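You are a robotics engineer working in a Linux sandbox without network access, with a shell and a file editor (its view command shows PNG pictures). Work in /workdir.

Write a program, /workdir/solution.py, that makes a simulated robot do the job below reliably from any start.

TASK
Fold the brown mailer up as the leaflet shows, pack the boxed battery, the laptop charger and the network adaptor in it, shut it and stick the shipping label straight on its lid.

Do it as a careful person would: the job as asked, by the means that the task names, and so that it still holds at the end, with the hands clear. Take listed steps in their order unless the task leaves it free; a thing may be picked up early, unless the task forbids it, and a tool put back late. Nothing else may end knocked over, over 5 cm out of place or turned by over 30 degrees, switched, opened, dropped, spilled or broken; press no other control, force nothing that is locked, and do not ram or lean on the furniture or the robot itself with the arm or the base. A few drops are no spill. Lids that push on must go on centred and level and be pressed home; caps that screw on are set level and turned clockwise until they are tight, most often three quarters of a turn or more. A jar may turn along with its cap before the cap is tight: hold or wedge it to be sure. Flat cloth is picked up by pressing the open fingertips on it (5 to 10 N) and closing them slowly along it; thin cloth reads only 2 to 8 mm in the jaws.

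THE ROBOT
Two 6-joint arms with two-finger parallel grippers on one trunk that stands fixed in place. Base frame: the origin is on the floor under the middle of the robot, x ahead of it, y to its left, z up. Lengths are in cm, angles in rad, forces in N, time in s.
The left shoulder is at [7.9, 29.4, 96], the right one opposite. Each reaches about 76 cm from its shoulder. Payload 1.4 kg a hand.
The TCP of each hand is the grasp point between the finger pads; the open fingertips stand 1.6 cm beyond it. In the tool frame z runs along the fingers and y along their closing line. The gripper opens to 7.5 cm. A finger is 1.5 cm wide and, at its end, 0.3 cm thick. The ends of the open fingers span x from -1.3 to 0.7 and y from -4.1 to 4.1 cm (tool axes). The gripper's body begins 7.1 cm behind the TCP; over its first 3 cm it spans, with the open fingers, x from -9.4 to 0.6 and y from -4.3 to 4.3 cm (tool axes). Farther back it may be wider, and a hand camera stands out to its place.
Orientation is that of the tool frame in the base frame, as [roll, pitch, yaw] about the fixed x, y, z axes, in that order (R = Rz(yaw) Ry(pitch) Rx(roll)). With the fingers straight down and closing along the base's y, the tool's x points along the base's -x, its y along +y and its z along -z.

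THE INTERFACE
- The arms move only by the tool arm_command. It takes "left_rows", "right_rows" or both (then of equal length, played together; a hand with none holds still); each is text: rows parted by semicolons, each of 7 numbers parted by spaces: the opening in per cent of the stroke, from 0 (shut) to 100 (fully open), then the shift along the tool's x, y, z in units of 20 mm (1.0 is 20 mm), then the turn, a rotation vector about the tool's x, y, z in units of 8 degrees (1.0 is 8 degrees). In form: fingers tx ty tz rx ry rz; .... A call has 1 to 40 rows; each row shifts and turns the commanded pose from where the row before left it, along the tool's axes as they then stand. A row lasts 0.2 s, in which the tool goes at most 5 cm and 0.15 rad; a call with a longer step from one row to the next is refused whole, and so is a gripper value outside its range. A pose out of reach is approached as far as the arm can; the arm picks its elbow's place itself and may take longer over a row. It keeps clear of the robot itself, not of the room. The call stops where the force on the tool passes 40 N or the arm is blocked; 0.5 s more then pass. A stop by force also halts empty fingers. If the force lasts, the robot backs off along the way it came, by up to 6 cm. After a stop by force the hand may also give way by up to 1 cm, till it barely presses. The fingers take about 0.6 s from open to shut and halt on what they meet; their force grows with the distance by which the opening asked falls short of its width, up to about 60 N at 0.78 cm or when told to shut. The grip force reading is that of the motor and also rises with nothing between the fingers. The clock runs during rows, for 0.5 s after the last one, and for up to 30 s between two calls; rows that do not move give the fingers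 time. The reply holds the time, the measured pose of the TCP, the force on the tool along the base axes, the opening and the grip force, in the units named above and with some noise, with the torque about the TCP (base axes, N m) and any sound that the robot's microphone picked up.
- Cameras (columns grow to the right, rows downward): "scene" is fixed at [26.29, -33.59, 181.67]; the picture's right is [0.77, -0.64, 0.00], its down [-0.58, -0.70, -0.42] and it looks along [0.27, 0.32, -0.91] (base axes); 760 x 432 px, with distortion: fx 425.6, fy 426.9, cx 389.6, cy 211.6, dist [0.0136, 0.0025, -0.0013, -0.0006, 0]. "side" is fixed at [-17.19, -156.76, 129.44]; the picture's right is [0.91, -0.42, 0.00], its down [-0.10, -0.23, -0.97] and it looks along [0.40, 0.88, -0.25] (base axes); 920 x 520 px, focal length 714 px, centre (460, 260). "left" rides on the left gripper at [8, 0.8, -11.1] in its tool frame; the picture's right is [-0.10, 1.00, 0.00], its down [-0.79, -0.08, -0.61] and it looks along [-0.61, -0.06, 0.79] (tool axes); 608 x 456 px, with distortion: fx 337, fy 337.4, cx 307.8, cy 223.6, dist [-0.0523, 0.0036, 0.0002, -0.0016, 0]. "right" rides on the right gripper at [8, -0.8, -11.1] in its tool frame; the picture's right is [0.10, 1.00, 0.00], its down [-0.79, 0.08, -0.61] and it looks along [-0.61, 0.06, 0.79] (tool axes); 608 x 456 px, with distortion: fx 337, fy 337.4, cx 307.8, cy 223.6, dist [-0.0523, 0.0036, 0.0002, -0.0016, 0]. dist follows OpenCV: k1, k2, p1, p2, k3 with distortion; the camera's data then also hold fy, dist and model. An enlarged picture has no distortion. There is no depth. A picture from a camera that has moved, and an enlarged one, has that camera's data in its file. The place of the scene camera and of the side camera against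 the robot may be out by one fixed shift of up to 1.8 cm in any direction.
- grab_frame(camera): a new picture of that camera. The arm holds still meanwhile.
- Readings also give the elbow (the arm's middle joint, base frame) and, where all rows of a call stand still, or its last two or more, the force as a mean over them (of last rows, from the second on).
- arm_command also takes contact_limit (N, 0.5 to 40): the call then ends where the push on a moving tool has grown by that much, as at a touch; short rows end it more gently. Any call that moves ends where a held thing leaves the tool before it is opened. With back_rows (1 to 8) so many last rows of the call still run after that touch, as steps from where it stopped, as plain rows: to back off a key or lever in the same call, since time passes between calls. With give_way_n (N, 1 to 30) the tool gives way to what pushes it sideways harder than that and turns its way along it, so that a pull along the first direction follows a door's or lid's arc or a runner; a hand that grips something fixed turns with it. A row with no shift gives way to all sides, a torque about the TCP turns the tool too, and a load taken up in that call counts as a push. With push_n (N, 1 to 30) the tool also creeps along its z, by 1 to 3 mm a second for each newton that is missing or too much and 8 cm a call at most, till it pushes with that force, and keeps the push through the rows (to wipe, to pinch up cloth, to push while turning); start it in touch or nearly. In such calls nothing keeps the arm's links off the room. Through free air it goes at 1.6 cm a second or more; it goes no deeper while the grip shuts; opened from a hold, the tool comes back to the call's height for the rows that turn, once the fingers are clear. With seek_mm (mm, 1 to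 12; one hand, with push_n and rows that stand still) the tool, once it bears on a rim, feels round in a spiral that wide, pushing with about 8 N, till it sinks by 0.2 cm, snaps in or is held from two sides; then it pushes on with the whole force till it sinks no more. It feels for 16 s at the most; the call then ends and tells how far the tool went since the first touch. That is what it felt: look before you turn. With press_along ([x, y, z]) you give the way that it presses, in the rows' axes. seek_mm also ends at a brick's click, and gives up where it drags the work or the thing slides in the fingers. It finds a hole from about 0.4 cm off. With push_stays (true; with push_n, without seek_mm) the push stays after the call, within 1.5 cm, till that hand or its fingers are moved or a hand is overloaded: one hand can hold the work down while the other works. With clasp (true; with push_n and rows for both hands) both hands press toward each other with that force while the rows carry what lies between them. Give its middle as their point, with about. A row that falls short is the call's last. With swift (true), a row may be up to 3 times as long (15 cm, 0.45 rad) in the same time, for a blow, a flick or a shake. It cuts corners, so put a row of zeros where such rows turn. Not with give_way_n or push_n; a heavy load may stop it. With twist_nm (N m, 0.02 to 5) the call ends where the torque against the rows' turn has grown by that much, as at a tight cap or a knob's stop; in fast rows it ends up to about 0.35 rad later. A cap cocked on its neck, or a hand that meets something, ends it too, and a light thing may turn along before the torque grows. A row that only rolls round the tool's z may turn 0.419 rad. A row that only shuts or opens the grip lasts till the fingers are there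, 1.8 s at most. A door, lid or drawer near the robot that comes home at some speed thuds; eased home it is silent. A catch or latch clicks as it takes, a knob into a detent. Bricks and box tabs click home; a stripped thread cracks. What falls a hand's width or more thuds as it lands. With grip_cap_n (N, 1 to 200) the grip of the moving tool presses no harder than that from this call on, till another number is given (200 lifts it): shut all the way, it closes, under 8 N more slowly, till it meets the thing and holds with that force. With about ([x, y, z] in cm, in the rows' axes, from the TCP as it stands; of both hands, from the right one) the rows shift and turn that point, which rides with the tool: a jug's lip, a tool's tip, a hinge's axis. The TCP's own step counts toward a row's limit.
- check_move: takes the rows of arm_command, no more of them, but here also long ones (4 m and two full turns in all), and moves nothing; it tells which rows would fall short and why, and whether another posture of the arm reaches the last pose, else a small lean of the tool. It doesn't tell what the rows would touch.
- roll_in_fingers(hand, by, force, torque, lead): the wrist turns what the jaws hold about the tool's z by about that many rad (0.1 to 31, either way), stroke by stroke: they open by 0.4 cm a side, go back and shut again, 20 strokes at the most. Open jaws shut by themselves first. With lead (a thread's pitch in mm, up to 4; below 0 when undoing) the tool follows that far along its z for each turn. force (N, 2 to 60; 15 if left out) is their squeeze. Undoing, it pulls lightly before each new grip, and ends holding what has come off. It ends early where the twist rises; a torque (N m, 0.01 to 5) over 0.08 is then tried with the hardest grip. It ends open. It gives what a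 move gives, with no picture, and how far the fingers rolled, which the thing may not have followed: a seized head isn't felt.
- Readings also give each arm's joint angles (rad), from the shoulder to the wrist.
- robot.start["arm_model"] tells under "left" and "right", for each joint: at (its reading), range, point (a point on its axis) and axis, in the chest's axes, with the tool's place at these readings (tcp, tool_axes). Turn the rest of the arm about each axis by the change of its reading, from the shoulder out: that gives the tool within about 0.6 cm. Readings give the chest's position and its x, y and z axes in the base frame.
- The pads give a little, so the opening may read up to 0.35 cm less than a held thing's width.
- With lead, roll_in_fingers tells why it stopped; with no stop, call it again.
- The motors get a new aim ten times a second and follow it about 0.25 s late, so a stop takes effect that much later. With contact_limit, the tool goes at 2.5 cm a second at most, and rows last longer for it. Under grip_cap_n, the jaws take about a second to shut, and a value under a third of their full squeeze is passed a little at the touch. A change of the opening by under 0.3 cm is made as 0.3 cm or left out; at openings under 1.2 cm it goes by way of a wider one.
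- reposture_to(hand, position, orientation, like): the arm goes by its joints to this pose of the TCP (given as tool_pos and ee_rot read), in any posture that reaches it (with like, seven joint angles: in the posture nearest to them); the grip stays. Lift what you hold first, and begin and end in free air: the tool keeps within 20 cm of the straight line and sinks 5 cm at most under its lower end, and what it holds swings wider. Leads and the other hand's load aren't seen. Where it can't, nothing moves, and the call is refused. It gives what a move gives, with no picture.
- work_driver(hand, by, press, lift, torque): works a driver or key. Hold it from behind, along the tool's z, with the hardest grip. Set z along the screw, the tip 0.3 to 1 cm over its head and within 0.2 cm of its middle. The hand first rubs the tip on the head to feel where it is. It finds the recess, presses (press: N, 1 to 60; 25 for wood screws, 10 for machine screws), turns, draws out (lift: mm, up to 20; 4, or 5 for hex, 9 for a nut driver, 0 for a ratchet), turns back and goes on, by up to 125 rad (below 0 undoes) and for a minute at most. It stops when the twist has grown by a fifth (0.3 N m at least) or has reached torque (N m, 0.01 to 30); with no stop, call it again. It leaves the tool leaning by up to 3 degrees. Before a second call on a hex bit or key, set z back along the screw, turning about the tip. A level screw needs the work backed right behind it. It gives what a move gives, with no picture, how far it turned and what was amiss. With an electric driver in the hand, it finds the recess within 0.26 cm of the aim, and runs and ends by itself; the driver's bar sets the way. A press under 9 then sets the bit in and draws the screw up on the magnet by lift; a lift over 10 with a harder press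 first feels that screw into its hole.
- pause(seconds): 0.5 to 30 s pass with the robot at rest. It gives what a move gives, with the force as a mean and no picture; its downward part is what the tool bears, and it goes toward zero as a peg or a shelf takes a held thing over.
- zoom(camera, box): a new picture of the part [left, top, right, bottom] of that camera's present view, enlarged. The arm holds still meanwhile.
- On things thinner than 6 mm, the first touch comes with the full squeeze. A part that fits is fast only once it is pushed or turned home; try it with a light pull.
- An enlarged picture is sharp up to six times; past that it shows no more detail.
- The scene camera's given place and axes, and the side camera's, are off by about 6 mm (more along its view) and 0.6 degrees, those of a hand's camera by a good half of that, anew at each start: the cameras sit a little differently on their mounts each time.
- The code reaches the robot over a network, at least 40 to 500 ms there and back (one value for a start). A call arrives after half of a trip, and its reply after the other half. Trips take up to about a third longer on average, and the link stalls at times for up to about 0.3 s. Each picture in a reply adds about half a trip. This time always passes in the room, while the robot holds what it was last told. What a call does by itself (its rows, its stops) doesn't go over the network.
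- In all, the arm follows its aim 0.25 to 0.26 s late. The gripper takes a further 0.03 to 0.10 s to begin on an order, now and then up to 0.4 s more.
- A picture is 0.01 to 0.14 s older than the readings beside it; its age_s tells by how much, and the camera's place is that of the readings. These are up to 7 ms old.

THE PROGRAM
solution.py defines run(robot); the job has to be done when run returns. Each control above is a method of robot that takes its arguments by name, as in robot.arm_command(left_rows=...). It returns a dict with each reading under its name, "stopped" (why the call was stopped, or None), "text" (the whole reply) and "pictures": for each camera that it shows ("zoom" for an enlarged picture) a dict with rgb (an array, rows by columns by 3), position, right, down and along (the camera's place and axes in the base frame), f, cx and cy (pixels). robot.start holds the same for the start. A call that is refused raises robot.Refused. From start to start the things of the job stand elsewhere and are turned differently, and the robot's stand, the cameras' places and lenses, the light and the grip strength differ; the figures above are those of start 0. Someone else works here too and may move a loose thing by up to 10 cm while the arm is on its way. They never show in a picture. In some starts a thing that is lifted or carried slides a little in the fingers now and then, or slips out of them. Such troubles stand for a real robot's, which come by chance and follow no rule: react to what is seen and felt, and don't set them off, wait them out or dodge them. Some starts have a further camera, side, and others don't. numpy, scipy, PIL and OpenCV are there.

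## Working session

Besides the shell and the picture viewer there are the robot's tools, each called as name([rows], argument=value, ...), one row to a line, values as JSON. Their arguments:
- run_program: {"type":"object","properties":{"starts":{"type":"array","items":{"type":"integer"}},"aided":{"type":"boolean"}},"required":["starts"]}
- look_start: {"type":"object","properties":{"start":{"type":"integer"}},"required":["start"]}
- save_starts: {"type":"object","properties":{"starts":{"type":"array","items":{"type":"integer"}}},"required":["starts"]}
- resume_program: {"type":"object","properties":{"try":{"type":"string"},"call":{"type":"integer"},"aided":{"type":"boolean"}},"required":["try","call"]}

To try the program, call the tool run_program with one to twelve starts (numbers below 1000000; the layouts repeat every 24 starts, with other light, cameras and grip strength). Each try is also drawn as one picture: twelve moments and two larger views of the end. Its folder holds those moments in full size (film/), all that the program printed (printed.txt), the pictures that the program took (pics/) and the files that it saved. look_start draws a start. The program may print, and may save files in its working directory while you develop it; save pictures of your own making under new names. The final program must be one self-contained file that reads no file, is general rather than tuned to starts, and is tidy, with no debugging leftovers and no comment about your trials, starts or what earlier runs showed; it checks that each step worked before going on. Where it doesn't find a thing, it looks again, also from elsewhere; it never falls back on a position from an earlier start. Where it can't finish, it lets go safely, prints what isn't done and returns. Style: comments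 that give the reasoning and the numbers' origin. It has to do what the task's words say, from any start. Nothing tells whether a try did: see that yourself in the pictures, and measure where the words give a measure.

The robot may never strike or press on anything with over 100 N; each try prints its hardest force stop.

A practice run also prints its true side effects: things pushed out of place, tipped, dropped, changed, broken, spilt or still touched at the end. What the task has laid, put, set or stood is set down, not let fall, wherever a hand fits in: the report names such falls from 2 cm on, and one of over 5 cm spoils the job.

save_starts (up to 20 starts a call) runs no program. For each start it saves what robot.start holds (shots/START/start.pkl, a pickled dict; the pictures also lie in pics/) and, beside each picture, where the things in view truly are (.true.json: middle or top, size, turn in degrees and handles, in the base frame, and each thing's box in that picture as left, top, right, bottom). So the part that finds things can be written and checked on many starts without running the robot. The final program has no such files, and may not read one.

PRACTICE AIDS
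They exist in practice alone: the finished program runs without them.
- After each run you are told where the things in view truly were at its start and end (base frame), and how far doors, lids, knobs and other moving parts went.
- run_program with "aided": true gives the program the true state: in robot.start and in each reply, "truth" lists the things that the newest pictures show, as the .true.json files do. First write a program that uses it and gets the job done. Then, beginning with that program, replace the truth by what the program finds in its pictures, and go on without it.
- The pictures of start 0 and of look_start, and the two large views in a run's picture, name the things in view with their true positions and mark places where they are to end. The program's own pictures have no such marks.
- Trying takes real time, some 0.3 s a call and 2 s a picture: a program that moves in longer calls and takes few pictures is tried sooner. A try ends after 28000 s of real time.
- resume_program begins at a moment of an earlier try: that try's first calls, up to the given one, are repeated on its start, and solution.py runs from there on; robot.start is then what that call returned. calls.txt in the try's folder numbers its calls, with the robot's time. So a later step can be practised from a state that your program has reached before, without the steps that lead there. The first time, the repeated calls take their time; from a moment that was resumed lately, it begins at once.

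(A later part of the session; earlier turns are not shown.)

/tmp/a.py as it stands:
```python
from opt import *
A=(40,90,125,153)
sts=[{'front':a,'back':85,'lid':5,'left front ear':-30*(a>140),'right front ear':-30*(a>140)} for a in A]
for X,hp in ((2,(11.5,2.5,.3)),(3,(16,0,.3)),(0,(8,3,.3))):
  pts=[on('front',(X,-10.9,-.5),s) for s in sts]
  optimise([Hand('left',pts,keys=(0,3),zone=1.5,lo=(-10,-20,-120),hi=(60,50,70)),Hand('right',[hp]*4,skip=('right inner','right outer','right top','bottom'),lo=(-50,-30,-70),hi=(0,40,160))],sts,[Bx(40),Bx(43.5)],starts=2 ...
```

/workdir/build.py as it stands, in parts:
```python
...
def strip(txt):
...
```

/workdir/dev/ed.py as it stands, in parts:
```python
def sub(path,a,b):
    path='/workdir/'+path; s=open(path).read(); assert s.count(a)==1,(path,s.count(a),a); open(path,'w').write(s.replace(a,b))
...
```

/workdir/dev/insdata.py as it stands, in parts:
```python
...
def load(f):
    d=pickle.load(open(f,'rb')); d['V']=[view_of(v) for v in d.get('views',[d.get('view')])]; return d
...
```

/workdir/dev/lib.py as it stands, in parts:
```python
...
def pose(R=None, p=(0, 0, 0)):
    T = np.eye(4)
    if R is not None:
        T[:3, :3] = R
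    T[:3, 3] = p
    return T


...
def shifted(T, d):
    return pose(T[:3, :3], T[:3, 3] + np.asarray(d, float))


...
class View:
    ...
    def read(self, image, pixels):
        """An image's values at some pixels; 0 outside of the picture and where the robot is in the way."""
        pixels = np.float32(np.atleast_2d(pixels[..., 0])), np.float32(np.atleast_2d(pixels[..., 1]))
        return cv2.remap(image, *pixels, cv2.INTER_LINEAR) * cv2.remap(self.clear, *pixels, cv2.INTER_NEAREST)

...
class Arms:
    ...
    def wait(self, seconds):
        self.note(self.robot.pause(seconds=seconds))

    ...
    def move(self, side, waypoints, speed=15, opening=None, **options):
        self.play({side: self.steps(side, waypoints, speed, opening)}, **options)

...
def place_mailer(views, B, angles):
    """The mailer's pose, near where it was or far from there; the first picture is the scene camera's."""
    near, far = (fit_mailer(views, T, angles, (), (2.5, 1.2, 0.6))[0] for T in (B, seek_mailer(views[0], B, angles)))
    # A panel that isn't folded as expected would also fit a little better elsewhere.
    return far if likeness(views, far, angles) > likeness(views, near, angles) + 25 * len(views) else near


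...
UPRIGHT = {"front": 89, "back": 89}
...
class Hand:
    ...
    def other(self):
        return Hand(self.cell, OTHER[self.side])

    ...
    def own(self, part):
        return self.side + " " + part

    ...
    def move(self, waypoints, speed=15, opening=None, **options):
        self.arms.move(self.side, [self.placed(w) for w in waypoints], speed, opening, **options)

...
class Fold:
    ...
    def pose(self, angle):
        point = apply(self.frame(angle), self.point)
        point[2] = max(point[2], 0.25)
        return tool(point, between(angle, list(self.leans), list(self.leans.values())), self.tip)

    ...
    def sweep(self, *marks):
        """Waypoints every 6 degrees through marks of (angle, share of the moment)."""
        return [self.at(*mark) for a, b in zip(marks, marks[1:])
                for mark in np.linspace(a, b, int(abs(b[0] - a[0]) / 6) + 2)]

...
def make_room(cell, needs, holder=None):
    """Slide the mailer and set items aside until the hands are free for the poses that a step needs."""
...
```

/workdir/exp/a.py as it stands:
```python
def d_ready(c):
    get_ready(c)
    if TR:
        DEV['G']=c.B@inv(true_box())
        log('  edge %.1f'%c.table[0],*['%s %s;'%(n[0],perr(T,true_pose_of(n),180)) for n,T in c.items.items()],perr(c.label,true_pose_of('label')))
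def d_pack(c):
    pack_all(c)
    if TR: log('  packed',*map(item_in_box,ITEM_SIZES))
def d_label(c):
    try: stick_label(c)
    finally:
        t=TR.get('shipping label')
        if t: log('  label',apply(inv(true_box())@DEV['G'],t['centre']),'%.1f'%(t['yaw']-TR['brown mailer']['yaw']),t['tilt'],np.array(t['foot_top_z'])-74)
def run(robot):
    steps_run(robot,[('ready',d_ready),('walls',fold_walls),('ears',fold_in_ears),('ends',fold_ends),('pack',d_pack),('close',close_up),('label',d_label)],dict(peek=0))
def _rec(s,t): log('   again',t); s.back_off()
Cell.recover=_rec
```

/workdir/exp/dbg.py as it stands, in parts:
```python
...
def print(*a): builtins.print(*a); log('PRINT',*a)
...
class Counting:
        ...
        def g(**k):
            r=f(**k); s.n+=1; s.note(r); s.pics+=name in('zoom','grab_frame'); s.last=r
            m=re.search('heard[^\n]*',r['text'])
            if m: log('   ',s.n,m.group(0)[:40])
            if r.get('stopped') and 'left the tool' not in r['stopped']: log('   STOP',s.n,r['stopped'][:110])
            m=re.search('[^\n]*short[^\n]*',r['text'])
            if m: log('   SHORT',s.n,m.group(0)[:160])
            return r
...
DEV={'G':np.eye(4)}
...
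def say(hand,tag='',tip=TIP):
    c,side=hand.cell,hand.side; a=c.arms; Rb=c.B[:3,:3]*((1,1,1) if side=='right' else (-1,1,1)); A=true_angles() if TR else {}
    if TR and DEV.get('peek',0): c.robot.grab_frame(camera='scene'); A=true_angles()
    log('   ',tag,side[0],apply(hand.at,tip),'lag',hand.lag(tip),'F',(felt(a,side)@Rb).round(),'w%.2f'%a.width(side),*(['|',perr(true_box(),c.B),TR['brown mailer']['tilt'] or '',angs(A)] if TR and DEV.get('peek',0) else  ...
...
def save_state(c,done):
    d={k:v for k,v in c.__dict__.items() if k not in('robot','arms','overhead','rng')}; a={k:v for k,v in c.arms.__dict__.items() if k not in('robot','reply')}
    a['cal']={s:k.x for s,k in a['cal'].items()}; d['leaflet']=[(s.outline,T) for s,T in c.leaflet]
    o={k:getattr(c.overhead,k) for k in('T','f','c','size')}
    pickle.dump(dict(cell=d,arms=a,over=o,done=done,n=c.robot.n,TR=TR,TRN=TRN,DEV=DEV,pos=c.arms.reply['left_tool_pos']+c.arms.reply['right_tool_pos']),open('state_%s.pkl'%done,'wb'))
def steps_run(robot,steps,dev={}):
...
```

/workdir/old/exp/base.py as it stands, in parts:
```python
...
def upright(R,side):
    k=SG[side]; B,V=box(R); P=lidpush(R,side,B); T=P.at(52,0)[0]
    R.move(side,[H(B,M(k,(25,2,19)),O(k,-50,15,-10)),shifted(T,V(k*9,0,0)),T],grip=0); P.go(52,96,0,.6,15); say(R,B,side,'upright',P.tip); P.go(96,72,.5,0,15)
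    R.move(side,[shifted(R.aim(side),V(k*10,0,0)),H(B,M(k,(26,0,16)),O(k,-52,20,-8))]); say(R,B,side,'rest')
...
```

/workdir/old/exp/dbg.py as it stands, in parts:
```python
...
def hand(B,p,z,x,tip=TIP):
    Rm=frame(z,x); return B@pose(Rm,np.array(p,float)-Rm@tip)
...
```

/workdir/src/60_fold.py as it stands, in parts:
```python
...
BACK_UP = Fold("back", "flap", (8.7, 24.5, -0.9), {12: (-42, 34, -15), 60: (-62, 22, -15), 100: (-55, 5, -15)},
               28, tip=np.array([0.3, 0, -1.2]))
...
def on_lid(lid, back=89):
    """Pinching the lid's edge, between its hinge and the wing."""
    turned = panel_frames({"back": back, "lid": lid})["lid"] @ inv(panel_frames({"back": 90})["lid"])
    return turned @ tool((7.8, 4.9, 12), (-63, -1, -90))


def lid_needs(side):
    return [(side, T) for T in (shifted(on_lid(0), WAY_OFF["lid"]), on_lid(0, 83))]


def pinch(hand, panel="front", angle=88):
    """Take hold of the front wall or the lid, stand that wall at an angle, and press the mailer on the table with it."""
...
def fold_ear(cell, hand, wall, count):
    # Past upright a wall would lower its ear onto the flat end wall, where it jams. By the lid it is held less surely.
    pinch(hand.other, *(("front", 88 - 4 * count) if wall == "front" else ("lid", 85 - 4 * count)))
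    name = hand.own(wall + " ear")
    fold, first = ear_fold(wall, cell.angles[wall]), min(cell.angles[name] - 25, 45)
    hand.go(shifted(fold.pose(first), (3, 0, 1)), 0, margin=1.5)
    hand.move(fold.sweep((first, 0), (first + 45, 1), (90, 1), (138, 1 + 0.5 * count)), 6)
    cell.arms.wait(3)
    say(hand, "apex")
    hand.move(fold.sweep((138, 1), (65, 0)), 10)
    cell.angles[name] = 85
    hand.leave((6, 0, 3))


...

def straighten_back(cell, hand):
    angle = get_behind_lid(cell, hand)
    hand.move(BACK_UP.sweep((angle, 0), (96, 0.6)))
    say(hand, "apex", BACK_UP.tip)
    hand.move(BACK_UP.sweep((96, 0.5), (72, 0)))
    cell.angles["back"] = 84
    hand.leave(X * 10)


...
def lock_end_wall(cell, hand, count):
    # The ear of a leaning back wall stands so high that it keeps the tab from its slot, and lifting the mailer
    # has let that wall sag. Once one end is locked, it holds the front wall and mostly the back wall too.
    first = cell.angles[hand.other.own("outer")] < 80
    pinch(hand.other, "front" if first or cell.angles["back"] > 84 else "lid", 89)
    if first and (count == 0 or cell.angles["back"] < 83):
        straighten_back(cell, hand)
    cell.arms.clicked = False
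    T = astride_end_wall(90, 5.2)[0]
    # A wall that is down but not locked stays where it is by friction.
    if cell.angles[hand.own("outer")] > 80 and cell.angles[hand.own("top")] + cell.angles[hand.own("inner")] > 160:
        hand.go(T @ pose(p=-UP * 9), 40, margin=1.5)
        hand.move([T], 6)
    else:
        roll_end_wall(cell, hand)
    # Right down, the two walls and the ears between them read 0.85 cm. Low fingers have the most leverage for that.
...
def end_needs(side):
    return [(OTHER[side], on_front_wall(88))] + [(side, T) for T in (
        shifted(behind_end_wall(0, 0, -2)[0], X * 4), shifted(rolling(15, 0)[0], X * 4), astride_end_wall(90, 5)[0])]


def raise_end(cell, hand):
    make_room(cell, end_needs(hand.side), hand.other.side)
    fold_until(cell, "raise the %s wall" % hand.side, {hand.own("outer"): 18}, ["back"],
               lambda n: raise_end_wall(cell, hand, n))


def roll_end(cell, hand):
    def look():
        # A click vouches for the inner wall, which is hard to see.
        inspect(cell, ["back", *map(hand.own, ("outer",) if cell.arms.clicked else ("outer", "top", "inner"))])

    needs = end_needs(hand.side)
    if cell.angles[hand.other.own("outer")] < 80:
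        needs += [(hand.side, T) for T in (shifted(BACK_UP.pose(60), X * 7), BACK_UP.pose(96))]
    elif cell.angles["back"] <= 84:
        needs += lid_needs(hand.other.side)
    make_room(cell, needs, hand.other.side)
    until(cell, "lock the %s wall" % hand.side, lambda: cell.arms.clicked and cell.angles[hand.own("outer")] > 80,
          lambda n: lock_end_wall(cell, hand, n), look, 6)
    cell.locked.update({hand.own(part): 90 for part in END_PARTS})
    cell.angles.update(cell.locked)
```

```bash
cd /workdir; cut -c1-170 runs/170_start87/log.txt
```

```text
    apex l [ 8.8  4.2 19.9] lag [-0.1 -0.4 -0.1] F [-0. -1. -1.] w0.00 | 0.0 0.0 0.3 3 f91 b87 l5 lfe86 rfe93 lbe70 rbe81 lo44 ro40
    up l [ 9.1  0.7 13.3] lag [ 0.1  0.1 -0.2] F [-1.  0. -1.] w0.00 | 0.0 0.0 0.3  f88 b75 lfe90 rfe93 lbe90 rbe81 lo90 ro40 lt8 li7
    rolled l [9.2 1.9 6. ] lag [-0.2  0.5  0.5] F [ 1.  1. -2.] w7.49 | 0.0 0.0 0.3  f88 b75 lfe89 rfe93 lbe89 rbe81 lo88 ro40 lt88 li12
    shut l [10.   2.9  3.4] lag [-0.1 -0.4 -0.8] F [-1.  2. -4.] w0.88 | 0.0 0.0 -0.7  f88 b74 lfe90 rfe93 lbe90 rbe81 lo90 ro40 lt69 li111
    433 heard: click
    locked 28 l [10.3  1.7  1.1] lag [-0.4  0.8  1.1] F [  1.   4. -22.] w0.94 | 0.0 0.0 -0.7  f88 b74 lfe89 rfe93 lbe89 rbe81 lo90 ro40 lt90 li90
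  see 447 b76 lo87
== left n448 t1228 p8 cpu2 37.4 -5.2 -95 
    grip l [ 7.9  7.9 11.2] lag [-0.1 -0.1  0.4] F [ 0. -0.  0.] w0.24 | -0.2 -0.0 -0.4  f89 b74 lfe89 rfe93 lbe89 rbe81 lo90 ro40 lt90 li89
    F0 l [ 8.   6.2 11.8] lag [-0.2 -1.1  0.2] F [ 1. -3. -3.] w0.24 | -0.2 -0.1 0.6 3 f91 b77 l13 lfe89 rfe93 lbe89 rbe81 lo90 ro40 lt90 li89
    F3 l [ 8.   5.9 11.8] lag [-0.2 -0.8  0.2] F [ 0. -5. -4.] w0.24 | -0.2 -0.2 0.6 3 f91 b77 l12 lfe89 rfe93 lbe89 rbe81 lo90 ro40 lt89 li90
    F6 l [ 8.   5.7 11.8] lag [-0.2 -0.6  0.2] F [ 0. -8. -4.] w0.24 | -0.3 -0.3 0.6 3 f91 b78 l12 lfe89 rfe93 lbe89 rbe81 lo90 ro40 lt87 li93
    F9 l [ 8.1  5.4 11.8] lag [-0.3 -0.3  0.2] F [ -0. -11.  -4.] w0.24 | -0.2 -0.4 1.6 3 f91 b78 l11 lfe89 rfe93 lbe90 rbe81 lo90 ro40 lt84 li96
    F12 l [ 8.1  5.1 11.7] lag [-0.3  0.1  0.3] F [ -1. -14.  -4.] w0.24 | -0.3 -0.5 1.6 3 f91 b79 l10 lfe89 rfe93 lbe90 rbe81 lo90 ro40 lt79 li101
    off l [ 8.2  5.6 11.9] lag [-0.4 -0.5  0.1] F [-2. -1. -0.] w0.24 | -0.3 -0.5 1.6 3 f91 b79 l9 lfe89 rfe93 lbe90 rbe81 lo90 ro40 lt76 li103
  see 475 b80 l-1
== try n476 t1284 p18 cpu5 37.1 -5.0 -93 
```

```bash
cd /workdir; cat > /tmp/t2.py <<'E'
import pickle,glob,re,os
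for d in sorted(glob.glob('/workdir/runs/1[4-5]*_start*')):
    if not os.path.exists(d+'/log.txt'): continue
    log=open(d+'/log.txt').read()
    clicks=[int(m) for m in re.findall(r'(\d+) heard[^\n]*click',log)]
    if not clicks: continue
    S=[pickle.load(open(g,'rb')) for g in sorted(glob.glob(d+'/ins_*.pkl')) if int(g[-8:-4])<clicks[0]]
    free=[s for s in S if not s['pinching']]
    if not free: continue
    A=S[-1]['A']
    print(os.path.basename(d).replace('_start','.'),'f%.0f e%.0f/%.0f;'%(free[-1]['A']['front'],A['left front ear'],A['right front ear']),end=' ')
E
python3 /tmp/t2.py
cat > /tmp/e.py <<'E'
from ed import *
sub('src/60_fold.py','''    # The ear of a leaning back wall stands so high that it keeps the tab from its slot, and lifting the mailer
    # has let that wall sag. Once one end is locked, it holds the front wall and mostly the back wall too.
    first = cell.angles[hand.other.own("outer")] < 80
    pinch(hand.other, "front" if first or cell.angles["back"] > 84 else "lid", 89)
    if first and (count == 0 or cell.angles["back"] < 83):
        straighten_back(cell, hand)
''','''    # Lifting the mailer has let the back wall sag, and leaning like that its ear would stay outside the rolled top.
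    # Once one end is locked, it holds both long walls upright.
    first = cell.angles[hand.other.own("outer")] < 80
    pinch(hand.other, "lid" if first else "front", 89)
    if first:
        hand.other.move([(on_lid(0), (0, -3, -12))])
    say(hand.other, "held")
''')
E
cd dev; PYTHONPATH=. python3 /tmp/e.py; cd ..
cat > exp/w.py <<'E'
def run(robot):
    steps_run(robot,[('raised',0),('left',lambda c:roll_end(c,Hand(c,'left'))),('right',lambda c:roll_end(c,Hand(c,'right')))],dict(peek=1))
E
cat > /tmp/e.py <<'E'
from ed import *
sub('src/60_fold.py','''    needs = end_needs(hand.side)
    if cell.angles[hand.other.own("outer")] < 80:
        needs += [(hand.side, T) for T in (shifted(BACK_UP.pose(60), X * 7), BACK_UP.pose(96))]
    elif cell.angles["back"] <= 84:
        needs += lid_needs(hand.other.side)
    make_room(cell, needs, hand.other.side)
''','''    first = cell.angles[hand.other.own("outer")] < 80
    make_room(cell, end_needs(hand.side) + lid_needs(hand.other.side) * first, hand.other.side)
''')
sub('src/60_fold.py','''    first = cell.angles[hand.other.own("outer")] < 80
    make_room(cell, end_needs(hand.side) + lid_needs(hand.other.side) * first''','''    first = bool(cell.angles[hand.other.own("outer")] < 80)
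    make_room(cell, end_needs(hand.side) + lid_needs(hand.other.side) * first''')
E
cd dev; PYTHONPATH=. python3 /tmp/e.py; cd ..; python3 build.py exp/dbg.py exp/trk.py exp/a.py exp/w.py 168.87:raised
```

```text
144.10 f82 e90/86; 144.12 f81 e91/83; 144.16 f82 e85/88; 144.19 f82 e86/87; 144.2 f82 e90/91; 144.22 f81 e83/90; 153.26 f82 e84/94; 153.33 f82 e85/88; 153.39 f82 e87/85; 153.41 f83 e91/83; 153.42 f82 e87/87; 153.44 f82 e90/85; 153.45 f82 e89/83; 153.46 f82 e86/85; 153.47 f83 e89/89; 154.24 f82 e89/92; 154.25 f83 e84/89; 154.27 f82 e88/87; 154.28 f82 e88/91; 154.29 f81 e86/94; 154.30 f81 e89/92; 154.40 f83 e89/86; 154.56 f81 e85/87; 154.59 f82 e86/87; 154.63 f82 e88/84; 154.67 f81 e83/85; 154.70 f83 e84/85; resume 168_start87 call 414
```

resume_program(try="168_start87", call=414, aided=true)

```text
start 87: the program ran to its end; ended at 2077 s after 352 calls; force stops 0; side effects: none; picture: runs/171_start87/film.png
truly, at the start (base frame, cm): brown mailer middle [50.8, 15.6, 74.1], turned 54.0 degrees; boxed battery middle [54.6, 46.0, 74.8], turned 23.0 degrees; brown mailer inside top [50.4, 15.9, 74.3], turned 54.0 degrees; laptop charger middle [36.5, 45.6, 75.1], turned -72.0 degrees; network adaptor middle [31.9, -27.8, 74.8], turned 62.0 degrees; shipping label middle [45.5, -30.5, 81.5], turned -97.0 degrees; brown mailer lid middle [37.0, 25.5, 74.1], turned to -0.0 degrees (shut 90.0, open 0.0); brown mailer tuck flap middle [30.4, 30.1, 74.1], turned to -0.0 degrees (shut 90.0, open 0.0); brown mailer right lid wing middle [44.0, 35.1, 74.1], turned to 0.0 degrees (shut 90.0, open 0.0); brown mailer left inner wall middle [38.0, -2.2, 74.1], turned to 0.0 degrees (shut 90.0, open 0.0); brown mailer back wall middle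 [43.8, 20.6, 74.1], turned to -0.0 degrees (shut 90.0, open 0.0); brown mailer left wall top middle [40.3, 1.0, 74.1], turned to 0.0 degrees (shut 90.0, open 0.0); brown mailer right back ear middle [51.0, 30.4, 74.1], turned to 0.0 degrees (shut 90.0, open 0.0); brown mailer left lid wing middle [30.2, 15.7, 74.1], turned to 0.0 degrees (shut 90.0, open 0.0); brown mailer left back ear middle [36.9, 10.6, 74.1], turned to 0.0 degrees (shut 90.0, open 0.0); brown mailer left outer wall middle [42.6, 4.2, 74.1], turned to -0.0 degrees (shut 90.0, open 0.0)
truly, at the end (base frame, cm): brown mailer middle [36.3, -4.2, 74.1], turned -110.0 degrees; boxed battery middle [45.5, 53.9, 74.8], turned 134.0 degrees; brown mailer inside top [36.7, -4.4, 74.3], turned -110.0 degrees; laptop charger middle [35.0, 47.9, 75.1], turned -46.0 degrees; network adaptor middle [46.5, -44.0, 74.8], turned -1.0 degrees; shipping label middle [45.5, -30.5, 81.5], turned -97.0 degrees; brown mailer right inner wall middle [29.5, -23.1, 80.4], turned to -0.2 degrees (shut 90.0, open 0.0); brown mailer right lid wing middle [38.3, -17.6, 86.0], turned to 1.4 degrees (shut 90.0, open 0.0); brown mailer right wall top middle [30.6, -20.0, 78.3], turned to -0.3 degrees (shut 90.0, open 0.0); brown mailer right outer wall middle [31.8, -16.8, 76.2], turned to 33.1 degrees (shut 90.0, open 0.0); brown mailer right back ear middle [35.9, -15.1, 77.9], turned to 80.2 degrees (shut 90.0, open 0.0); brown mailer right front ear middle [29.9, -12.4, 77.9], turned to 92.2 degrees (shut 90.0, open 0.0); label feeder middle [50.0, -31.0, 77.7], turned -97.0 degrees; brown mailer tuck flap middle [43.3, -6.8, 94.1], turned to -0.6 degrees (shut 90.0, open 0.0); brown mailer left wall top middle [41.6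, 10.2, 79.7], turned to 49.7 degrees (shut 90.0, open 0.0); brown mailer lid middle [42.4, -6.4, 86.1], turned to 0.8 degrees (shut 90.0, open 0.0)
truly, parts that move: brown mailer lid turns from 90 (shut) to 0 (open) degrees: -0 at the start, -0 to 7.2 on the way, 0.8 at the end; brown mailer tuck flap turns from 90 (shut) to 0 (open) degrees: -0 at the start, -0.6 to -0 on the way, -0.6 at the end; brown mailer right lid wing turns from 90 (shut) to 0 (open) degrees: 0 at the start, -6.7 to 7.1 on the way, 1.4 at the end; brown mailer left inner wall turns from 90 (shut) to 0 (open) degrees: 0 at the start, 0 to 120.7 on the way, 62.9 at the end; brown mailer back wall turns from 90 (shut) to 0 (open) degrees: -0 at the start, -0 to 87 on the way, 82.5 at the end; brown mailer left wall top turns from 90 (shut) to 0 (open) degrees: 0 at the start, 0 to 93.9 on the way, 49.7 at the end; brown mailer right back ear turns from 90 (shut) to 0 (open) degrees: 0 at the start, 0 to 80.7 on the way, 80.2 at the end; brown mailer left lid wing turns from 90 (shut) to 0 (open) degrees: 0 at the start, -1.5 to 0.5 on the way, -1.4 at the end
Still to do: lock the left wall.
Still to do: lock the left wall.
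Still to do: lock the left wall.
Still to do: lock the left wall.
Still to do: lock the left wall.
Still to do: lock the left wall.
```

```bash
cd /workdir; cut -c1-170 runs/171_start87/log.txt
```

```text
   place 37.3 -5.1 -94 -> 36.0 -10.0 -110
  see 417 
  see 430 f81
    held r [ 7.9  4.8 11.6] lag [-0.1  0.3  0.4] F [ -0.  -3. -11.] w0.21 | -6.2 -0.1 -2.8  f83 b83 l6 lfe86 rfe93 lbe70 rbe80 lo43 ro38 rw-3
    up l [ 9.   0.8 13.2] lag [ 0.2 -0.  -0.1] F [-0.  0. -0.] w0.00 | -6.2 -0.2 -3.8  f83 b85 lfe86 rfe93 lbe71 rbe80 lo90 ro38 lt32 li9 rw-4
    rolled l [9.5 1.8 5.7] lag [-0.5  0.6  0.8] F [ 0.  0. -2.] w7.49 | -6.4 0.3 -6.8  f82 b86 lfe86 rfe93 lbe76 rbe80 lo90 ro38 lt32 li10 rw-7
    shut l [10.1  2.4  2.1] lag [-0.1  0.1  0.4] F [ 0. -1.  2.] w0.00 | -6.5 0.2 -5.8  f82 b86 lfe86 rfe93 lbe76 rbe80 lo31 ro38 lt32 li10 rw-6
   again the end wall is not between the fingers
  see 460 moved -6.8 -0.7 -6.6 f82 b83 l4 lt2/57
  see 469 b83 lo36 lt33/57 li30/1
PRINT Still to do: lock the left wall.
   place 38.1 -2.8 -116 -> 36.0 -10.0 -110
  see 476 lt33/57 li30/1
  see 489 f82 lt33/57 li30/1
    held r [ 8.   4.8 11.5] lag [-0.2  0.3  0.5] F [ -2.  -2. -12.] w0.21 | -6.1 -0.1 -0.2  f83 b86 l3 lfe86 rfe92 lbe73 rbe80 lo37 ro34 lt57
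    rolled l [12.1  2.7  5.8] lag [-4.9 -1.3  1.2] F [-10.  -2.   1.] w7.49 | -6.2 0.1 -2.2 4 f84 b87 l3 lfe90 rfe92 lbe90 rbe80 lo90 ro34 lt90 li18
    shut l [15.4  1.9  3.5] lag [-5.4  0.6 -1. ] F [ -7.   6. -10.] w1.44 | -5.7 -0.4 1.8 2 f83 b83 l3 lfe90 rfe92 lbe90 rbe80 lo90 ro34 lt68 li112 rw3
    shut l [15.2  2.2  3.1] lag [-5.3  0.3 -1.1] F [-7.  5. -9.] w1.36 | -5.5 -0.3 1.8 1 f83 b83 l3 lfe90 rfe92 lbe90 rbe80 lo90 ro34 lt68 li112 rw3
   STOP 506 stopped in row 4 (left hand): the arm was blocked; the commanded pose is now the measured one
   again stopped in row 4 (left hand): the arm was blocked; the commanded pose is now the measured one
  see 521 moved -5.5 1.2 -2.5 f82 b84 l3 lt33/50 li30/63
  see 526 b84 lo51 lt54 li55
PRINT Still to do: lock the left wall.
   place 39.0 -5.3 -112 -> 36.0 -10.0 -110
  see 533 
  see 546 f83
    held r [ 8.1  4.9 11.6] lag [-0.3  0.2  0.4] F [ -2.  -2. -12.] w0.21 | -5.7 -0.1 0.6  f82 b86 l2 lfe86 rfe92 lbe78 rbe80 lo47 ro32 lt51 li64
    rolled l [11.7  2.6  6.1] lag [-4.5 -1.2  0.9] F [-10.  -1.  -0.] w7.49 | -5.8 -0.0 -0.4 4 f83 b87 l2 lfe90 rfe92 lbe90 rbe80 lo90 ro32 lt50 li63
    shut l [15.1  2.3  3.7] lag [-5.1  0.2 -1.1] F [-6.  5. -9.] w1.26 | -5.4 -0.2 1.6 1 f82 b82 l2 lfe90 rfe92 lbe90 rbe80 lo90 ro32 lt62 li118 rw3
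    shut l [14.9  2.7  3.2] lag [-5.  -0.2 -1.3] F [-6.  4. -8.] w1.29 | -5.2 -0.0 0.6 1 f82 b82 l2 lfe90 rfe92 lbe90 rbe80 lo90 ro32 lt67 li113 rw2
   STOP 563 stopped in row 4 (left hand): the arm was blocked; the commanded pose is now the measured one
   again stopped in row 4 (left hand): the arm was blocked; the commanded pose is now the measured one
  see 582 moved -5.1 1.0 -0.8 f82 b86 l3
  see 591 b85 lo51 lt55/50 li55/63
PRINT Still to do: lock the left wall.
   place 38.8 -5.2 -111 -> 36.0 -10.0 -110
  see 598 ERR -0.6 0.3 -2.4 
  see 611 f82
    held r [ 7.9  4.8 11.6] lag [-0.1  0.3  0.4] F [ -1.  -2. -11.] w0.21 | -5.9 -0.2 -0.5  f83 b86 l3 lfe85 rfe92 lbe76 rbe80 lo47 ro32 lt51 li64
    rolled l [11.7  2.8  6.3] lag [-4.5 -1.3  0.7] F [-11.  -0.  -1.] w7.49 | -5.8 -0.2 -0.5 5 f84 b86 l3 lfe90 rfe92 lbe90 rbe80 lo90 ro32 lt50 li63
    shut l [15.1  2.3  3.7] lag [-5.1  0.2 -1.1] F [-7.  6. -9.] w1.29 | -5.3 -0.4 1.5 1 f82 b80 l3 lfe90 rfe92 lbe90 rbe80 lo90 ro32 lt64 li116 rw3
    shut l [14.9  2.7  3.3] lag [-4.9 -0.2 -1.3] F [-6.  5. -8.] w1.29 | -5.3 -0.3 0.5 1 f82 b80 l3 lfe90 rfe92 lbe90 rbe80 lo90 ro32 lt68 li112 rw2
    shut l [14.8  2.7  3. ] lag [-4.8 -0.2 -1.1] F [-6.  4. -7.] w1.19 | -5.2 -0.3 0.5 1 f82 b80 l3 lfe90 rfe92 lbe90 rbe80 lo90 ro32 lt67 li113 rw3
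   again the end wall is not between the fingers
  see 648 moved -5.6 -1.0 1.0 f82 b85 l3
  see 657 b85 lo48 lt55/50 li55/63
PRINT Still to do: lock the left wall.
   place 37.4 -4.3 -110 -> 36.0 -10.0 -110
  see 664 ERR -0.6 0.5 -3.2 
  see 677 f82
    held r [ 8.1  4.7 11. ] lag [-0.3  0.4  1. ] F [ -1.  -2. -10.] w0.21 | -5.8 -0.5 -0.5  f83 b85 l3 lfe85 rfe92 lbe73 rbe80 lo45 ro31 lt50 li63
    rolled l [11.8  2.3  5.7] lag [-4.6 -0.8  1.3] F [-10.  -1.   1.] w7.49 | -5.8 -0.5 -0.5 4 f83 b85 l3 lfe90 rfe92 lbe90 rbe80 lo90 ro31 lt50 li63
   STOP 689 stopped in row 4 (left hand): the arm was blocked; the commanded pose is now the measured one
   again stopped in row 4 (left hand): the arm was blocked; the commanded pose is now the measured one
  see 704 moved -5.6 0.2 -1.9 f80 b84 l3
  see 709 b84 lo52 lt57/50 li56
PRINT Still to do: lock the left wall.
   place 38.4 -4.5 -112 -> 36.0 -10.0 -110
  see 716 
  see 729 f82
    held r [ 8.1  4.9 11.6] lag [-0.3  0.2  0.4] F [ -3.  -2. -12.] w0.21 | -5.5 -0.3 -0.4  f82 b85 l3 lfe85 rfe92 lbe77 rbe80 lo47 ro32 lt52 li65
    rolled l [11.6  2.7  6.3] lag [-4.4 -1.2  0.7] F [-10.  -1.  -1.] w7.49 | -5.6 -0.2 -0.4 4 f83 b85 l2 lfe90 rfe92 lbe90 rbe80 lo90 ro32 lt50 li63
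    shut l [14.9  2.2  3.8] lag [-5.   0.3 -1.2] F [ -6.   6. -10.] w1.26 | -5.3 -0.5 1.6 1 f82 b80 l2 lfe90 rfe92 lbe90 rbe80 lo90 ro32 lt63 li116 rw3
    shut l [14.8  2.6  3.4] lag [-4.9 -0.1 -1.5] F [ -6.   6. -10.] w1.23 | -5.2 -0.4 1.6 1 f82 b80 l2 lfe90 rfe92 lbe90 rbe80 lo90 ro32 lt67 li113 rw3
    shut l [14.7  2.7  3.1] lag [-4.7 -0.2 -1.1] F [-6.  4. -8.] w1.19 | -5.0 -0.3 1.6 1 f82 b80 l2 lfe90 rfe92 lbe90 rbe80 lo90 ro32 lt68 li112 rw3
   again the end wall is not between the fingers
  see 761 moved -5.7 -0.8 0.4 f81 b84 l3
  see 766 b84 lo51 lt59/50 li59
PRINT Still to do: lock the left wall.
FAIL left Trouble('could not lock the left wall')
```

```bash
cd /workdir; python3 - <<'E'
s=open('src/60_fold.py').read(); o=open('old/src_ctx24a/60_fold.py').read()
k='def straighten_back'
open('src/60_fold.py','w').write(s[:s.index(k)]+o[o.index(k):])
E
diff src/60_fold.py old/src_ctx24a/60_fold.py | grep -c '^[<>]'
cat > /tmp/t2.py <<'E'
import pickle,glob,re,os
rows=[]
for d in sorted(glob.glob('/workdir/runs/15[34]_start*')):
    L=open(d+'/log.txt').read().split('\n')
    for i,l in enumerate(L):
        m=re.match(r'  see (\d+).* ([lr])be(\d+)(/\d+)?$',l)
        if m and 'apex' in L[i-1]:
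            A=pickle.load(open(d+'/ins_%04d.pkl'%int(m[1]),'rb'))['A']
            rows.append((A[{'l':'left','r':'right'}[m[2]]+' back ear'],m[3],d[-7:],'b%.0f'%A['back'],L[i-1].strip()[5:75]))
for r in sorted(rows)[::2]: print('%.0f'%r[0],*r[1:])
E
python3 /tmp/t2.py
```

```text
31
31 30 start33 b81 r [9.7 4.9 2.4] lag [-1.6 -2.3 -0.1] F [-7.  0. -1.] w0.00
70 77 start63 b82 r [8.5 2.9 2.6] lag [-0.4 -0.4 -0.3] F [-3.  2. -1.] w0.00
72 75 start47 b81 l [8.5 3.1 2.6] lag [-0.4 -0.5 -0.3] F [-4.  3. -1.] w0.00
73 75 start27 b83 l [8.3 2.8 2.4] lag [-0.2 -0.3 -0.2] F [-4.  2. -1.] w0.00
74 77 start24 b83 l [8.3 3.  2.4] lag [-0.3 -0.4 -0.1] F [-3.  2. -1.] w0.00
76 74 start33 b82 l [8.2 2.7 2.3] lag [-0.2 -0.2 -0. ] F [-3.  2. -0.] w0.00
78 79 start46 b81 l [8.2 2.8 2.5] lag [-0.1 -0.3 -0.2] F [-2.  2. -0.] w0.00
78 85 start42 b83 r [8.3 2.8 2.5] lag [-0.2 -0.2 -0.2] F [-4.  3. -1.] w0.00
80 80 start25 b82 l [8.2 2.7 2.6] lag [-0.1 -0.1 -0.3] F [-3.  2. -1.] w0.00
80 81 start44 b83 l [7.7 2.8 2.8] lag [ 0.4 -0.3 -0.6] F [-0.  1. -0.] w0.00
81 85 start67 b82 l [8.4 2.7 2.7] lag [-0.3 -0.2 -0.5] F [-5.  4. -2.] w0.00
82 85 start25 b82 r [8.2 2.4 2.3] lag [-0.1  0.1 -0.1] F [-3.  3. -1.] w0.00
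84 90 start63 b83 l [8.  2.5 2.7] lag [ 0.1  0.  -0.4] F [-2.  2. -1.] w0.00
84 88 start39 b81 r [7.9 2.8 2.7] lag [ 0.2 -0.2 -0.5] F [-1.  2. -1.] w0.00
85 86 start41 b81 l [8.  2.7 2.5] lag [ 0.  -0.2 -0.2] F [-2.  2. -1.] w0.02
85 85 start47 b81 r [8.2 2.7 2.5] lag [-0.1 -0.1 -0.2] F [-3.  3. -1.] w0.00
86 86 start42 b82 l [7.9 2.6 2.8] lag [ 0.1 -0.1 -0.5] F [-2.  3. -1.] w0.00
86 90 start44 b81 r [7.9 2.6 2.4] lag [ 0.1 -0.  -0.1] F [-1.  2. -0.] w0.00
86 90 start70 b81 l [7.8 2.7 2.7] lag [ 0.2 -0.2 -0.4] F [-1.  2. -0.] w0.00
87 90 start70 b82 r [8.  2.5 2.6] lag [ 0.1  0.  -0.3] F [-2.  3. -1.] w0.00
89 91 start33 b77 r [7.9 3.2 3.1] lag [ 0.2 -0.5 -0.6] F [-2.  2. -1.] w0.00
90 95 start27 b83 r [8.  2.6 2.7] lag [ 0.1 -0.1 -0.5] F [-3.  3. -1.] w0.00
```

```bash
cd /workdir; cat > /tmp/e.py <<'E'
from ed import *
sub('src/60_fold.py','''    hand.move(fold.sweep((first, 0), (first + 45, 1), (90, 1), (138, 1 + 0.5 * count)), 6)
    cell.arms.wait(3)
    say(hand, "apex")
    hand.move(fold.sweep((138, 1), (65, 0)), 10)
''','''    last = 138 if wall == "front" else 148  # the back wall gives way a little
    hand.move(fold.sweep((first, 0), (first + 45, 1), (90, 1), (last, 1 + 0.5 * count)), 6)
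    cell.arms.wait(3)
    say(hand, "apex")
    hand.move(fold.sweep((last, 1), (65, 0)), 10)
''')
E
cd dev; PYTHONPATH=. python3 /tmp/e.py; cd ..
cat > exp/w.py <<'E'
def d_ends(c):
    for side in ("right","left"): raise_end(c,Hand(c,side))
    save_state(c,'raised'); DEV['peek']=1
    roll_end(c,Hand(c,'left')); DEV['peek']=0; roll_end(c,Hand(c,'right'))
    c.locked.update(UPRIGHT); c.angles.update(UPRIGHT, lid=c.angles["lid"] + c.angles["back"] - UPRIGHT["back"])
def run(robot):
    steps_run(robot,[('ready',d_ready),('walls',fold_walls),('ears',fold_in_ears),('ends',d_ends),('pack',d_pack),('close',close_up),('label',d_label)],dict(peek=0))
E
python3 build.py exp/dbg.py exp/trk.py exp/a.py exp/w.py
```

```text
(no output)
```

run_program(starts=[96,97,98,99,100,101,104,105,106,110,111,116], aided=true)

```text
start 96: the program ran to its end; ended at 1943 s after 797 calls; force stops 0; side effects: none; picture: runs/172_start96/film.png
truly, at the start (base frame, cm): brown mailer middle [46.5, -0.7, 74.1], turned -62.0 degrees; boxed battery middle [56.9, 28.3, 74.8], turned 120.0 degrees; brown mailer inside top [46.9, -0.5, 74.3], turned -62.0 degrees; laptop charger middle [38.5, 41.2, 75.1], turned -105.0 degrees; network adaptor middle [36.1, -32.9, 74.8], turned 10.0 degrees; shipping label middle [69.7, -26.9, 81.5], turned -128.0 degrees; brown mailer right front ear middle [44.8, -15.3, 74.1], turned to -0.0 degrees (shut 90.0, open 0.0); brown mailer left inner wall middle [36.3, 18.7, 74.1], turned to 0.0 degrees (shut 90.0, open 0.0); brown mailer front wall middle [39.0, -4.6, 74.1], turned to -0.0 degrees (shut 90.0, open 0.0); brown mailer left wall top middle [38.1, 15.2, 74.1], turned to 0.0 degrees (shut 90.0, open 0.0); brown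 mailer left front ear middle [33.4, 6.2, 74.1], turned to -0.0 degrees (shut 90.0, open 0.0); brown mailer left outer wall middle [40.0, 11.7, 74.1], turned to -0.0 degrees (shut 90.0, open 0.0); brown mailer right outer wall middle [53.1, -13.0, 74.1], turned to -0.0 degrees (shut 90.0, open 0.0); brown mailer right wall top middle [54.9, -16.6, 74.1], turned to 0.0 degrees (shut 90.0, open 0.0); brown mailer right inner wall middle [56.7, -20.0, 74.1], turned to 0.0 degrees (shut 90.0, open 0.0); brown mailer left back ear middle [48.2, 14.0, 74.1], turned to 0.0 degrees (shut 90.0, open 0.0)
truly, at the end (base frame, cm): brown mailer middle [37.2, -0.1, 74.1], turned -89.0 degrees; boxed battery middle [37.6, -0.1, 75.1], turned 91.0 degrees; brown mailer inside top [37.6, -0.1, 74.3], turned -89.0 degrees; laptop charger middle [37.2, 2.5, 77.1], turned 90.0 degrees; network adaptor middle [38.1, -5.3, 76.8], turned 0.0 degrees; shipping label middle [36.6, -1.5, 81.4], turned -88.0 degrees; brown mailer left wall top middle [37.1, 9.9, 81.5], turned to 89.4 degrees (shut 90.0, open 0.0); brown mailer right wall top middle [37.3, -10.1, 81.5], turned to 90.4 degrees (shut 90.0, open 0.0); brown mailer left front ear middle [34.4, 9.9, 77.7], turned to 89.4 degrees (shut 90.0, open 0.0); brown mailer right front ear middle [34.6, -10.1, 77.7], turned to 89.4 degrees (shut 90.0, open 0.0); brown mailer left outer wall middle [37.1, 10.3, 77.8], turned to 89.6 degrees (shut 90.0, open 0.0); brown mailer right outer wall middle [37.4, -10.4, 77.8], turned to 89.6 degrees (shut 90.0, open 0.0); brown mailer left inner wall middle [37.1, 9.6, 77.9], turned to 90.0 degrees (shut 90.0, open 0.0); brown mailer left lid wing middle [37.4, 9.2, 78.6], turned to 89.2 degrees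 (shut 90.0, open 0.0); brown mailer right inner wall middle [37.3, -9.7, 77.9], turned to 89.1 degrees (shut 90.0, open 0.0); brown mailer right lid wing middle [37.6, -9.3, 78.6], turned to 89.2 degrees (shut 90.0, open 0.0)
truly, parts that move: brown mailer right front ear turns from 90 (shut) to 0 (open) degrees: -0 at the start, -6.1 to 159.2 on the way, 89.4 at the end; brown mailer left inner wall turns from 90 (shut) to 0 (open) degrees: 0 at the start, 0 to 111.9 on the way, 90 at the end; brown mailer front wall turns from 90 (shut) to 0 (open) degrees: -0 at the start, -0 to 139.1 on the way, 89.3 at the end; brown mailer left wall top turns from 90 (shut) to 0 (open) degrees: 0 at the start, 0 to 97.3 on the way, 89.4 at the end; brown mailer left front ear turns from 90 (shut) to 0 (open) degrees: -0 at the start, -6.1 to 157.1 on the way, 89.4 at the end; brown mailer left outer wall turns from 90 (shut) to 0 (open) degrees: -0 at the start, -0 to 90.3 on the way, 89.6 at the end; brown mailer right outer wall turns from 90 (shut) to 0 (open) degrees: -0 at the start, -0.1 to 90.4 on the way, 89.6 at the end; brown mailer right wall top turns from 90 (shut) to 0 (open) degrees: 0 at the start, -0.3 to 91 on the way, 90.4 at the end
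Still to do: lock the left wall.

start 97: the program ran to its end; ended at 1775 s after 812 calls; force stops 0; side effects: none; picture: runs/172_start97/film.png
truly, at the start (base frame, cm): brown mailer middle [47.5, -4.1, 74.1], turned -110.0 degrees; boxed battery middle [57.1, 28.3, 74.8], turned 23.0 degrees; brown mailer inside top [47.9, -4.3, 74.3], turned -110.0 degrees; laptop charger middle [47.9, 43.0, 75.1], turned 1.0 degrees; network adaptor middle [30.8, -29.4, 74.8], turned 145.0 degrees; shipping label middle [55.2, -39.1, 81.5], turned -70.0 degrees; brown mailer right front ear middle [35.4, -12.6, 74.1], turned to -0.0 degrees (shut 90.0, open 0.0); brown mailer right outer wall middle [42.6, -17.3, 74.1], turned to -0.0 degrees (shut 90.0, open 0.0); brown mailer right wall top middle [41.3, -21.0, 74.1], turned to 0.0 degrees (shut 90.0, open 0.0); brown mailer front wall middle [39.5, -1.2, 74.1], turned to -0.0 degrees (shut 90.0, open 0.0); brown mailer right inner wall middle [39.9, -24.6, 74.1], turned to 0.0 degrees (shut 90.0, open 0.0); brown mailer right back ear middle [51.2, -18.4, 74.1], turned to 0.0 degrees (shut 90.0, open 0.0); brown mailer back wall middle [55.5, -7.1, 74.1], turned to -0.0 degrees (shut 90.0, open 0.0); brown mailer left front ear middle [43.8, 10.2, 74.1], turned to -0.0 degrees (shut 90.0, open 0.0); brown mailer right lid wing middle [59.2, -21.1, 74.1], turned to 0.0 degrees (shut 90.0, open 0.0); brown mailer left outer wall middle [52.3, 9.0, 74.1], turned to -0.0 degrees (shut 90.0, open 0.0)
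truly, at the end (base frame, cm): brown mailer middle [37.1, 0.6, 74.1], turned -87.0 degrees; boxed battery middle [37.2, 0.4, 75.1], turned -86.0 degrees; brown mailer inside top [37.5, 0.7, 74.3], turned -87.0 degrees; laptop charger middle [36.5, 3.1, 77.1], turned -87.0 degrees; network adaptor middle [36.6, -4.8, 76.8], turned -177.0 degrees; shipping label middle [37.3, -1.0, 81.4], turned -86.0 degrees; brown mailer left wall top middle [36.6, 10.6, 81.4], turned to 90.7 degrees (shut 90.0, open 0.0); brown mailer left front ear middle [33.9, 10.5, 77.7], turned to 89.4 degrees (shut 90.0, open 0.0); brown mailer right wall top middle [37.6, -9.4, 81.5], turned to 89.0 degrees (shut 90.0, open 0.0); brown mailer left outer wall middle [36.6, 11.0, 77.8], turned to 89.6 degrees (shut 90.0, open 0.0); brown mailer left lid wing middle [37.0, 9.9, 78.6], turned to 89.2 degrees (shut 90.0, open 0.0); brown mailer left inner wall middle [36.7, 10.3, 77.9], turned to 88.8 degrees (shut 90.0, open 0.0); brown mailer right front ear middle [34.8, -9.5, 77.7], turned to 89.4 degrees (shut 90.0, open 0.0); brown mailer left back ear middle [39.3, 10.8, 77.6], turned to 89.4 degrees (shut 90.0, open 0.0); brown mailer right outer wall middle [37.6, -9.7, 77.8], turned to 89.6 degrees (shut 90.0, open 0.0); brown mailer right inner wall middle [37.6, -9.0, 77.9], turned to 90.4 degrees (shut 90.0, open 0.0)
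truly, parts that move: brown mailer right front ear turns from 90 (shut) to 0 (open) degrees: -0 at the start, -7.1 to 150.2 on the way, 89.4 at the end; brown mailer right outer wall turns from 90 (shut) to 0 (open) degrees: -0 at the start, -0 to 90.3 on the way, 89.6 at the end; brown mailer right wall top turns from 90 (shut) to 0 (open) degrees: 0 at the start, 0 to 94.4 on the way, 89 at the end; brown mailer front wall turns from 90 (shut) to 0 (open) degrees: -0 at the start, -0.1 to 140 on the way, 89.3 at the end; brown mailer right inner wall turns from 90 (shut) to 0 (open) degrees: 0 at the start, 0 to 111.2 on the way, 90.4 at the end; brown mailer right back ear turns from 90 (shut) to 0 (open) degrees: 0 at the start, -30.1 to 145.5 on the way, 89.4 at the end; brown mailer back wall turns from 90 (shut) to 0 (open) degrees: -0 at the start, -0 to 149.2 on the way, 91 at the end; brown mailer left front ear turns from 90 (shut) to 0 (open) degrees: -0 at the start, -7.1 to 150.1 on the way, 89.4 at the end
Still to do: pack the adaptor.

start 98: the program ran to its end; ended at 1682 s after 744 calls; force stops 0; side effects: none; picture: runs/172_start98/film.png
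truly, at the start (base frame, cm): brown mailer middle [40.6, 6.5, 74.1], turned -86.0 degrees; boxed battery middle [58.7, 35.0, 74.8], turned -123.0 degrees; brown mailer inside top [41.0, 6.5, 74.3], turned -86.0 degrees; laptop charger middle [39.9, 42.4, 75.1], turned -35.0 degrees; network adaptor middle [54.7, -20.4, 74.8], turned 161.0 degrees; shipping label middle [64.8, -32.1, 81.5], turned -76.0 degrees; brown mailer left front ear middle [31.5, 18.1, 74.1], turned to -0.0 degrees (shut 90.0, open 0.0); brown mailer left outer wall middle [39.7, 20.4, 74.1], turned to -0.0 degrees (shut 90.0, open 0.0); brown mailer left wall top middle [39.5, 24.4, 74.1], turned to 0.0 degrees (shut 90.0, open 0.0); brown mailer left inner wall middle [39.2, 28.3, 74.1], turned to 0.0 degrees (shut 90.0, open 0.0); brown mailer left back ear middle [48.2, 19.1, 74.1], turned to 0.0 degrees (shut 90.0, open 0.0); brown mailer front wall middle [32.1, 5.9, 74.1], turned to -0.0 degrees (shut 90.0, open 0.0); brown mailer back wall middle [49.2, 7.0, 74.1], turned to -0.0 degrees (shut 90.0, open 0.0); brown mailer left lid wing middle [56.6, 19.4, 74.1], turned to 0.0 degrees (shut 90.0, open 0.0); brown mailer right front ear middle [33.0, -6.2, 74.1], turned to -0.0 degrees (shut 90.0, open 0.0); brown mailer lid middle [57.5, 7.6, 74.1], turned to -0.0 degrees (shut 90.0, open 0.0)
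truly, at the end (base frame, cm): brown mailer middle [38.5, 0.4, 74.1], turned -90.0 degrees; boxed battery middle [38.3, 0.7, 75.1], turned 90.0 degrees; brown mailer inside top [38.9, 0.4, 74.3], turned -90.0 degrees; laptop charger middle [38.5, 2.7, 77.1], turned -90.0 degrees; network adaptor middle [39.0, -4.6, 76.8], turned -179.0 degrees; shipping label middle [38.0, -0.8, 81.4], turned -88.0 degrees; brown mailer left wall top middle [38.4, 10.4, 81.5], turned to 90.3 degrees (shut 90.0, open 0.0); brown mailer right wall top middle [38.5, -9.7, 81.5], turned to 90.4 degrees (shut 90.0, open 0.0); brown mailer left front ear middle [35.7, 10.4, 77.7], turned to 89.4 degrees (shut 90.0, open 0.0); brown mailer right front ear middle [35.7, -9.7, 77.7], turned to 89.4 degrees (shut 90.0, open 0.0); brown mailer left outer wall middle [38.4, 10.7, 77.8], turned to 89.6 degrees (shut 90.0, open 0.0); brown mailer right outer wall middle [38.5, -10.0, 77.8], turned to 89.6 degrees (shut 90.0, open 0.0); brown mailer left inner wall middle [38.4, 10.0, 77.9], turned to 89.1 degrees (shut 90.0, open 0.0); brown mailer left lid wing middle [38.7, 9.6, 78.6], turned to 89.2 degrees (shut 90.0, open 0.0); brown mailer right inner wall middle [38.5, -9.3, 77.9], turned to 89.1 degrees (shut 90.0, open 0.0); brown mailer right lid wing middle [38.7, -8.9, 78.6], turned to 89.2 degrees (shut 90.0, open 0.0)
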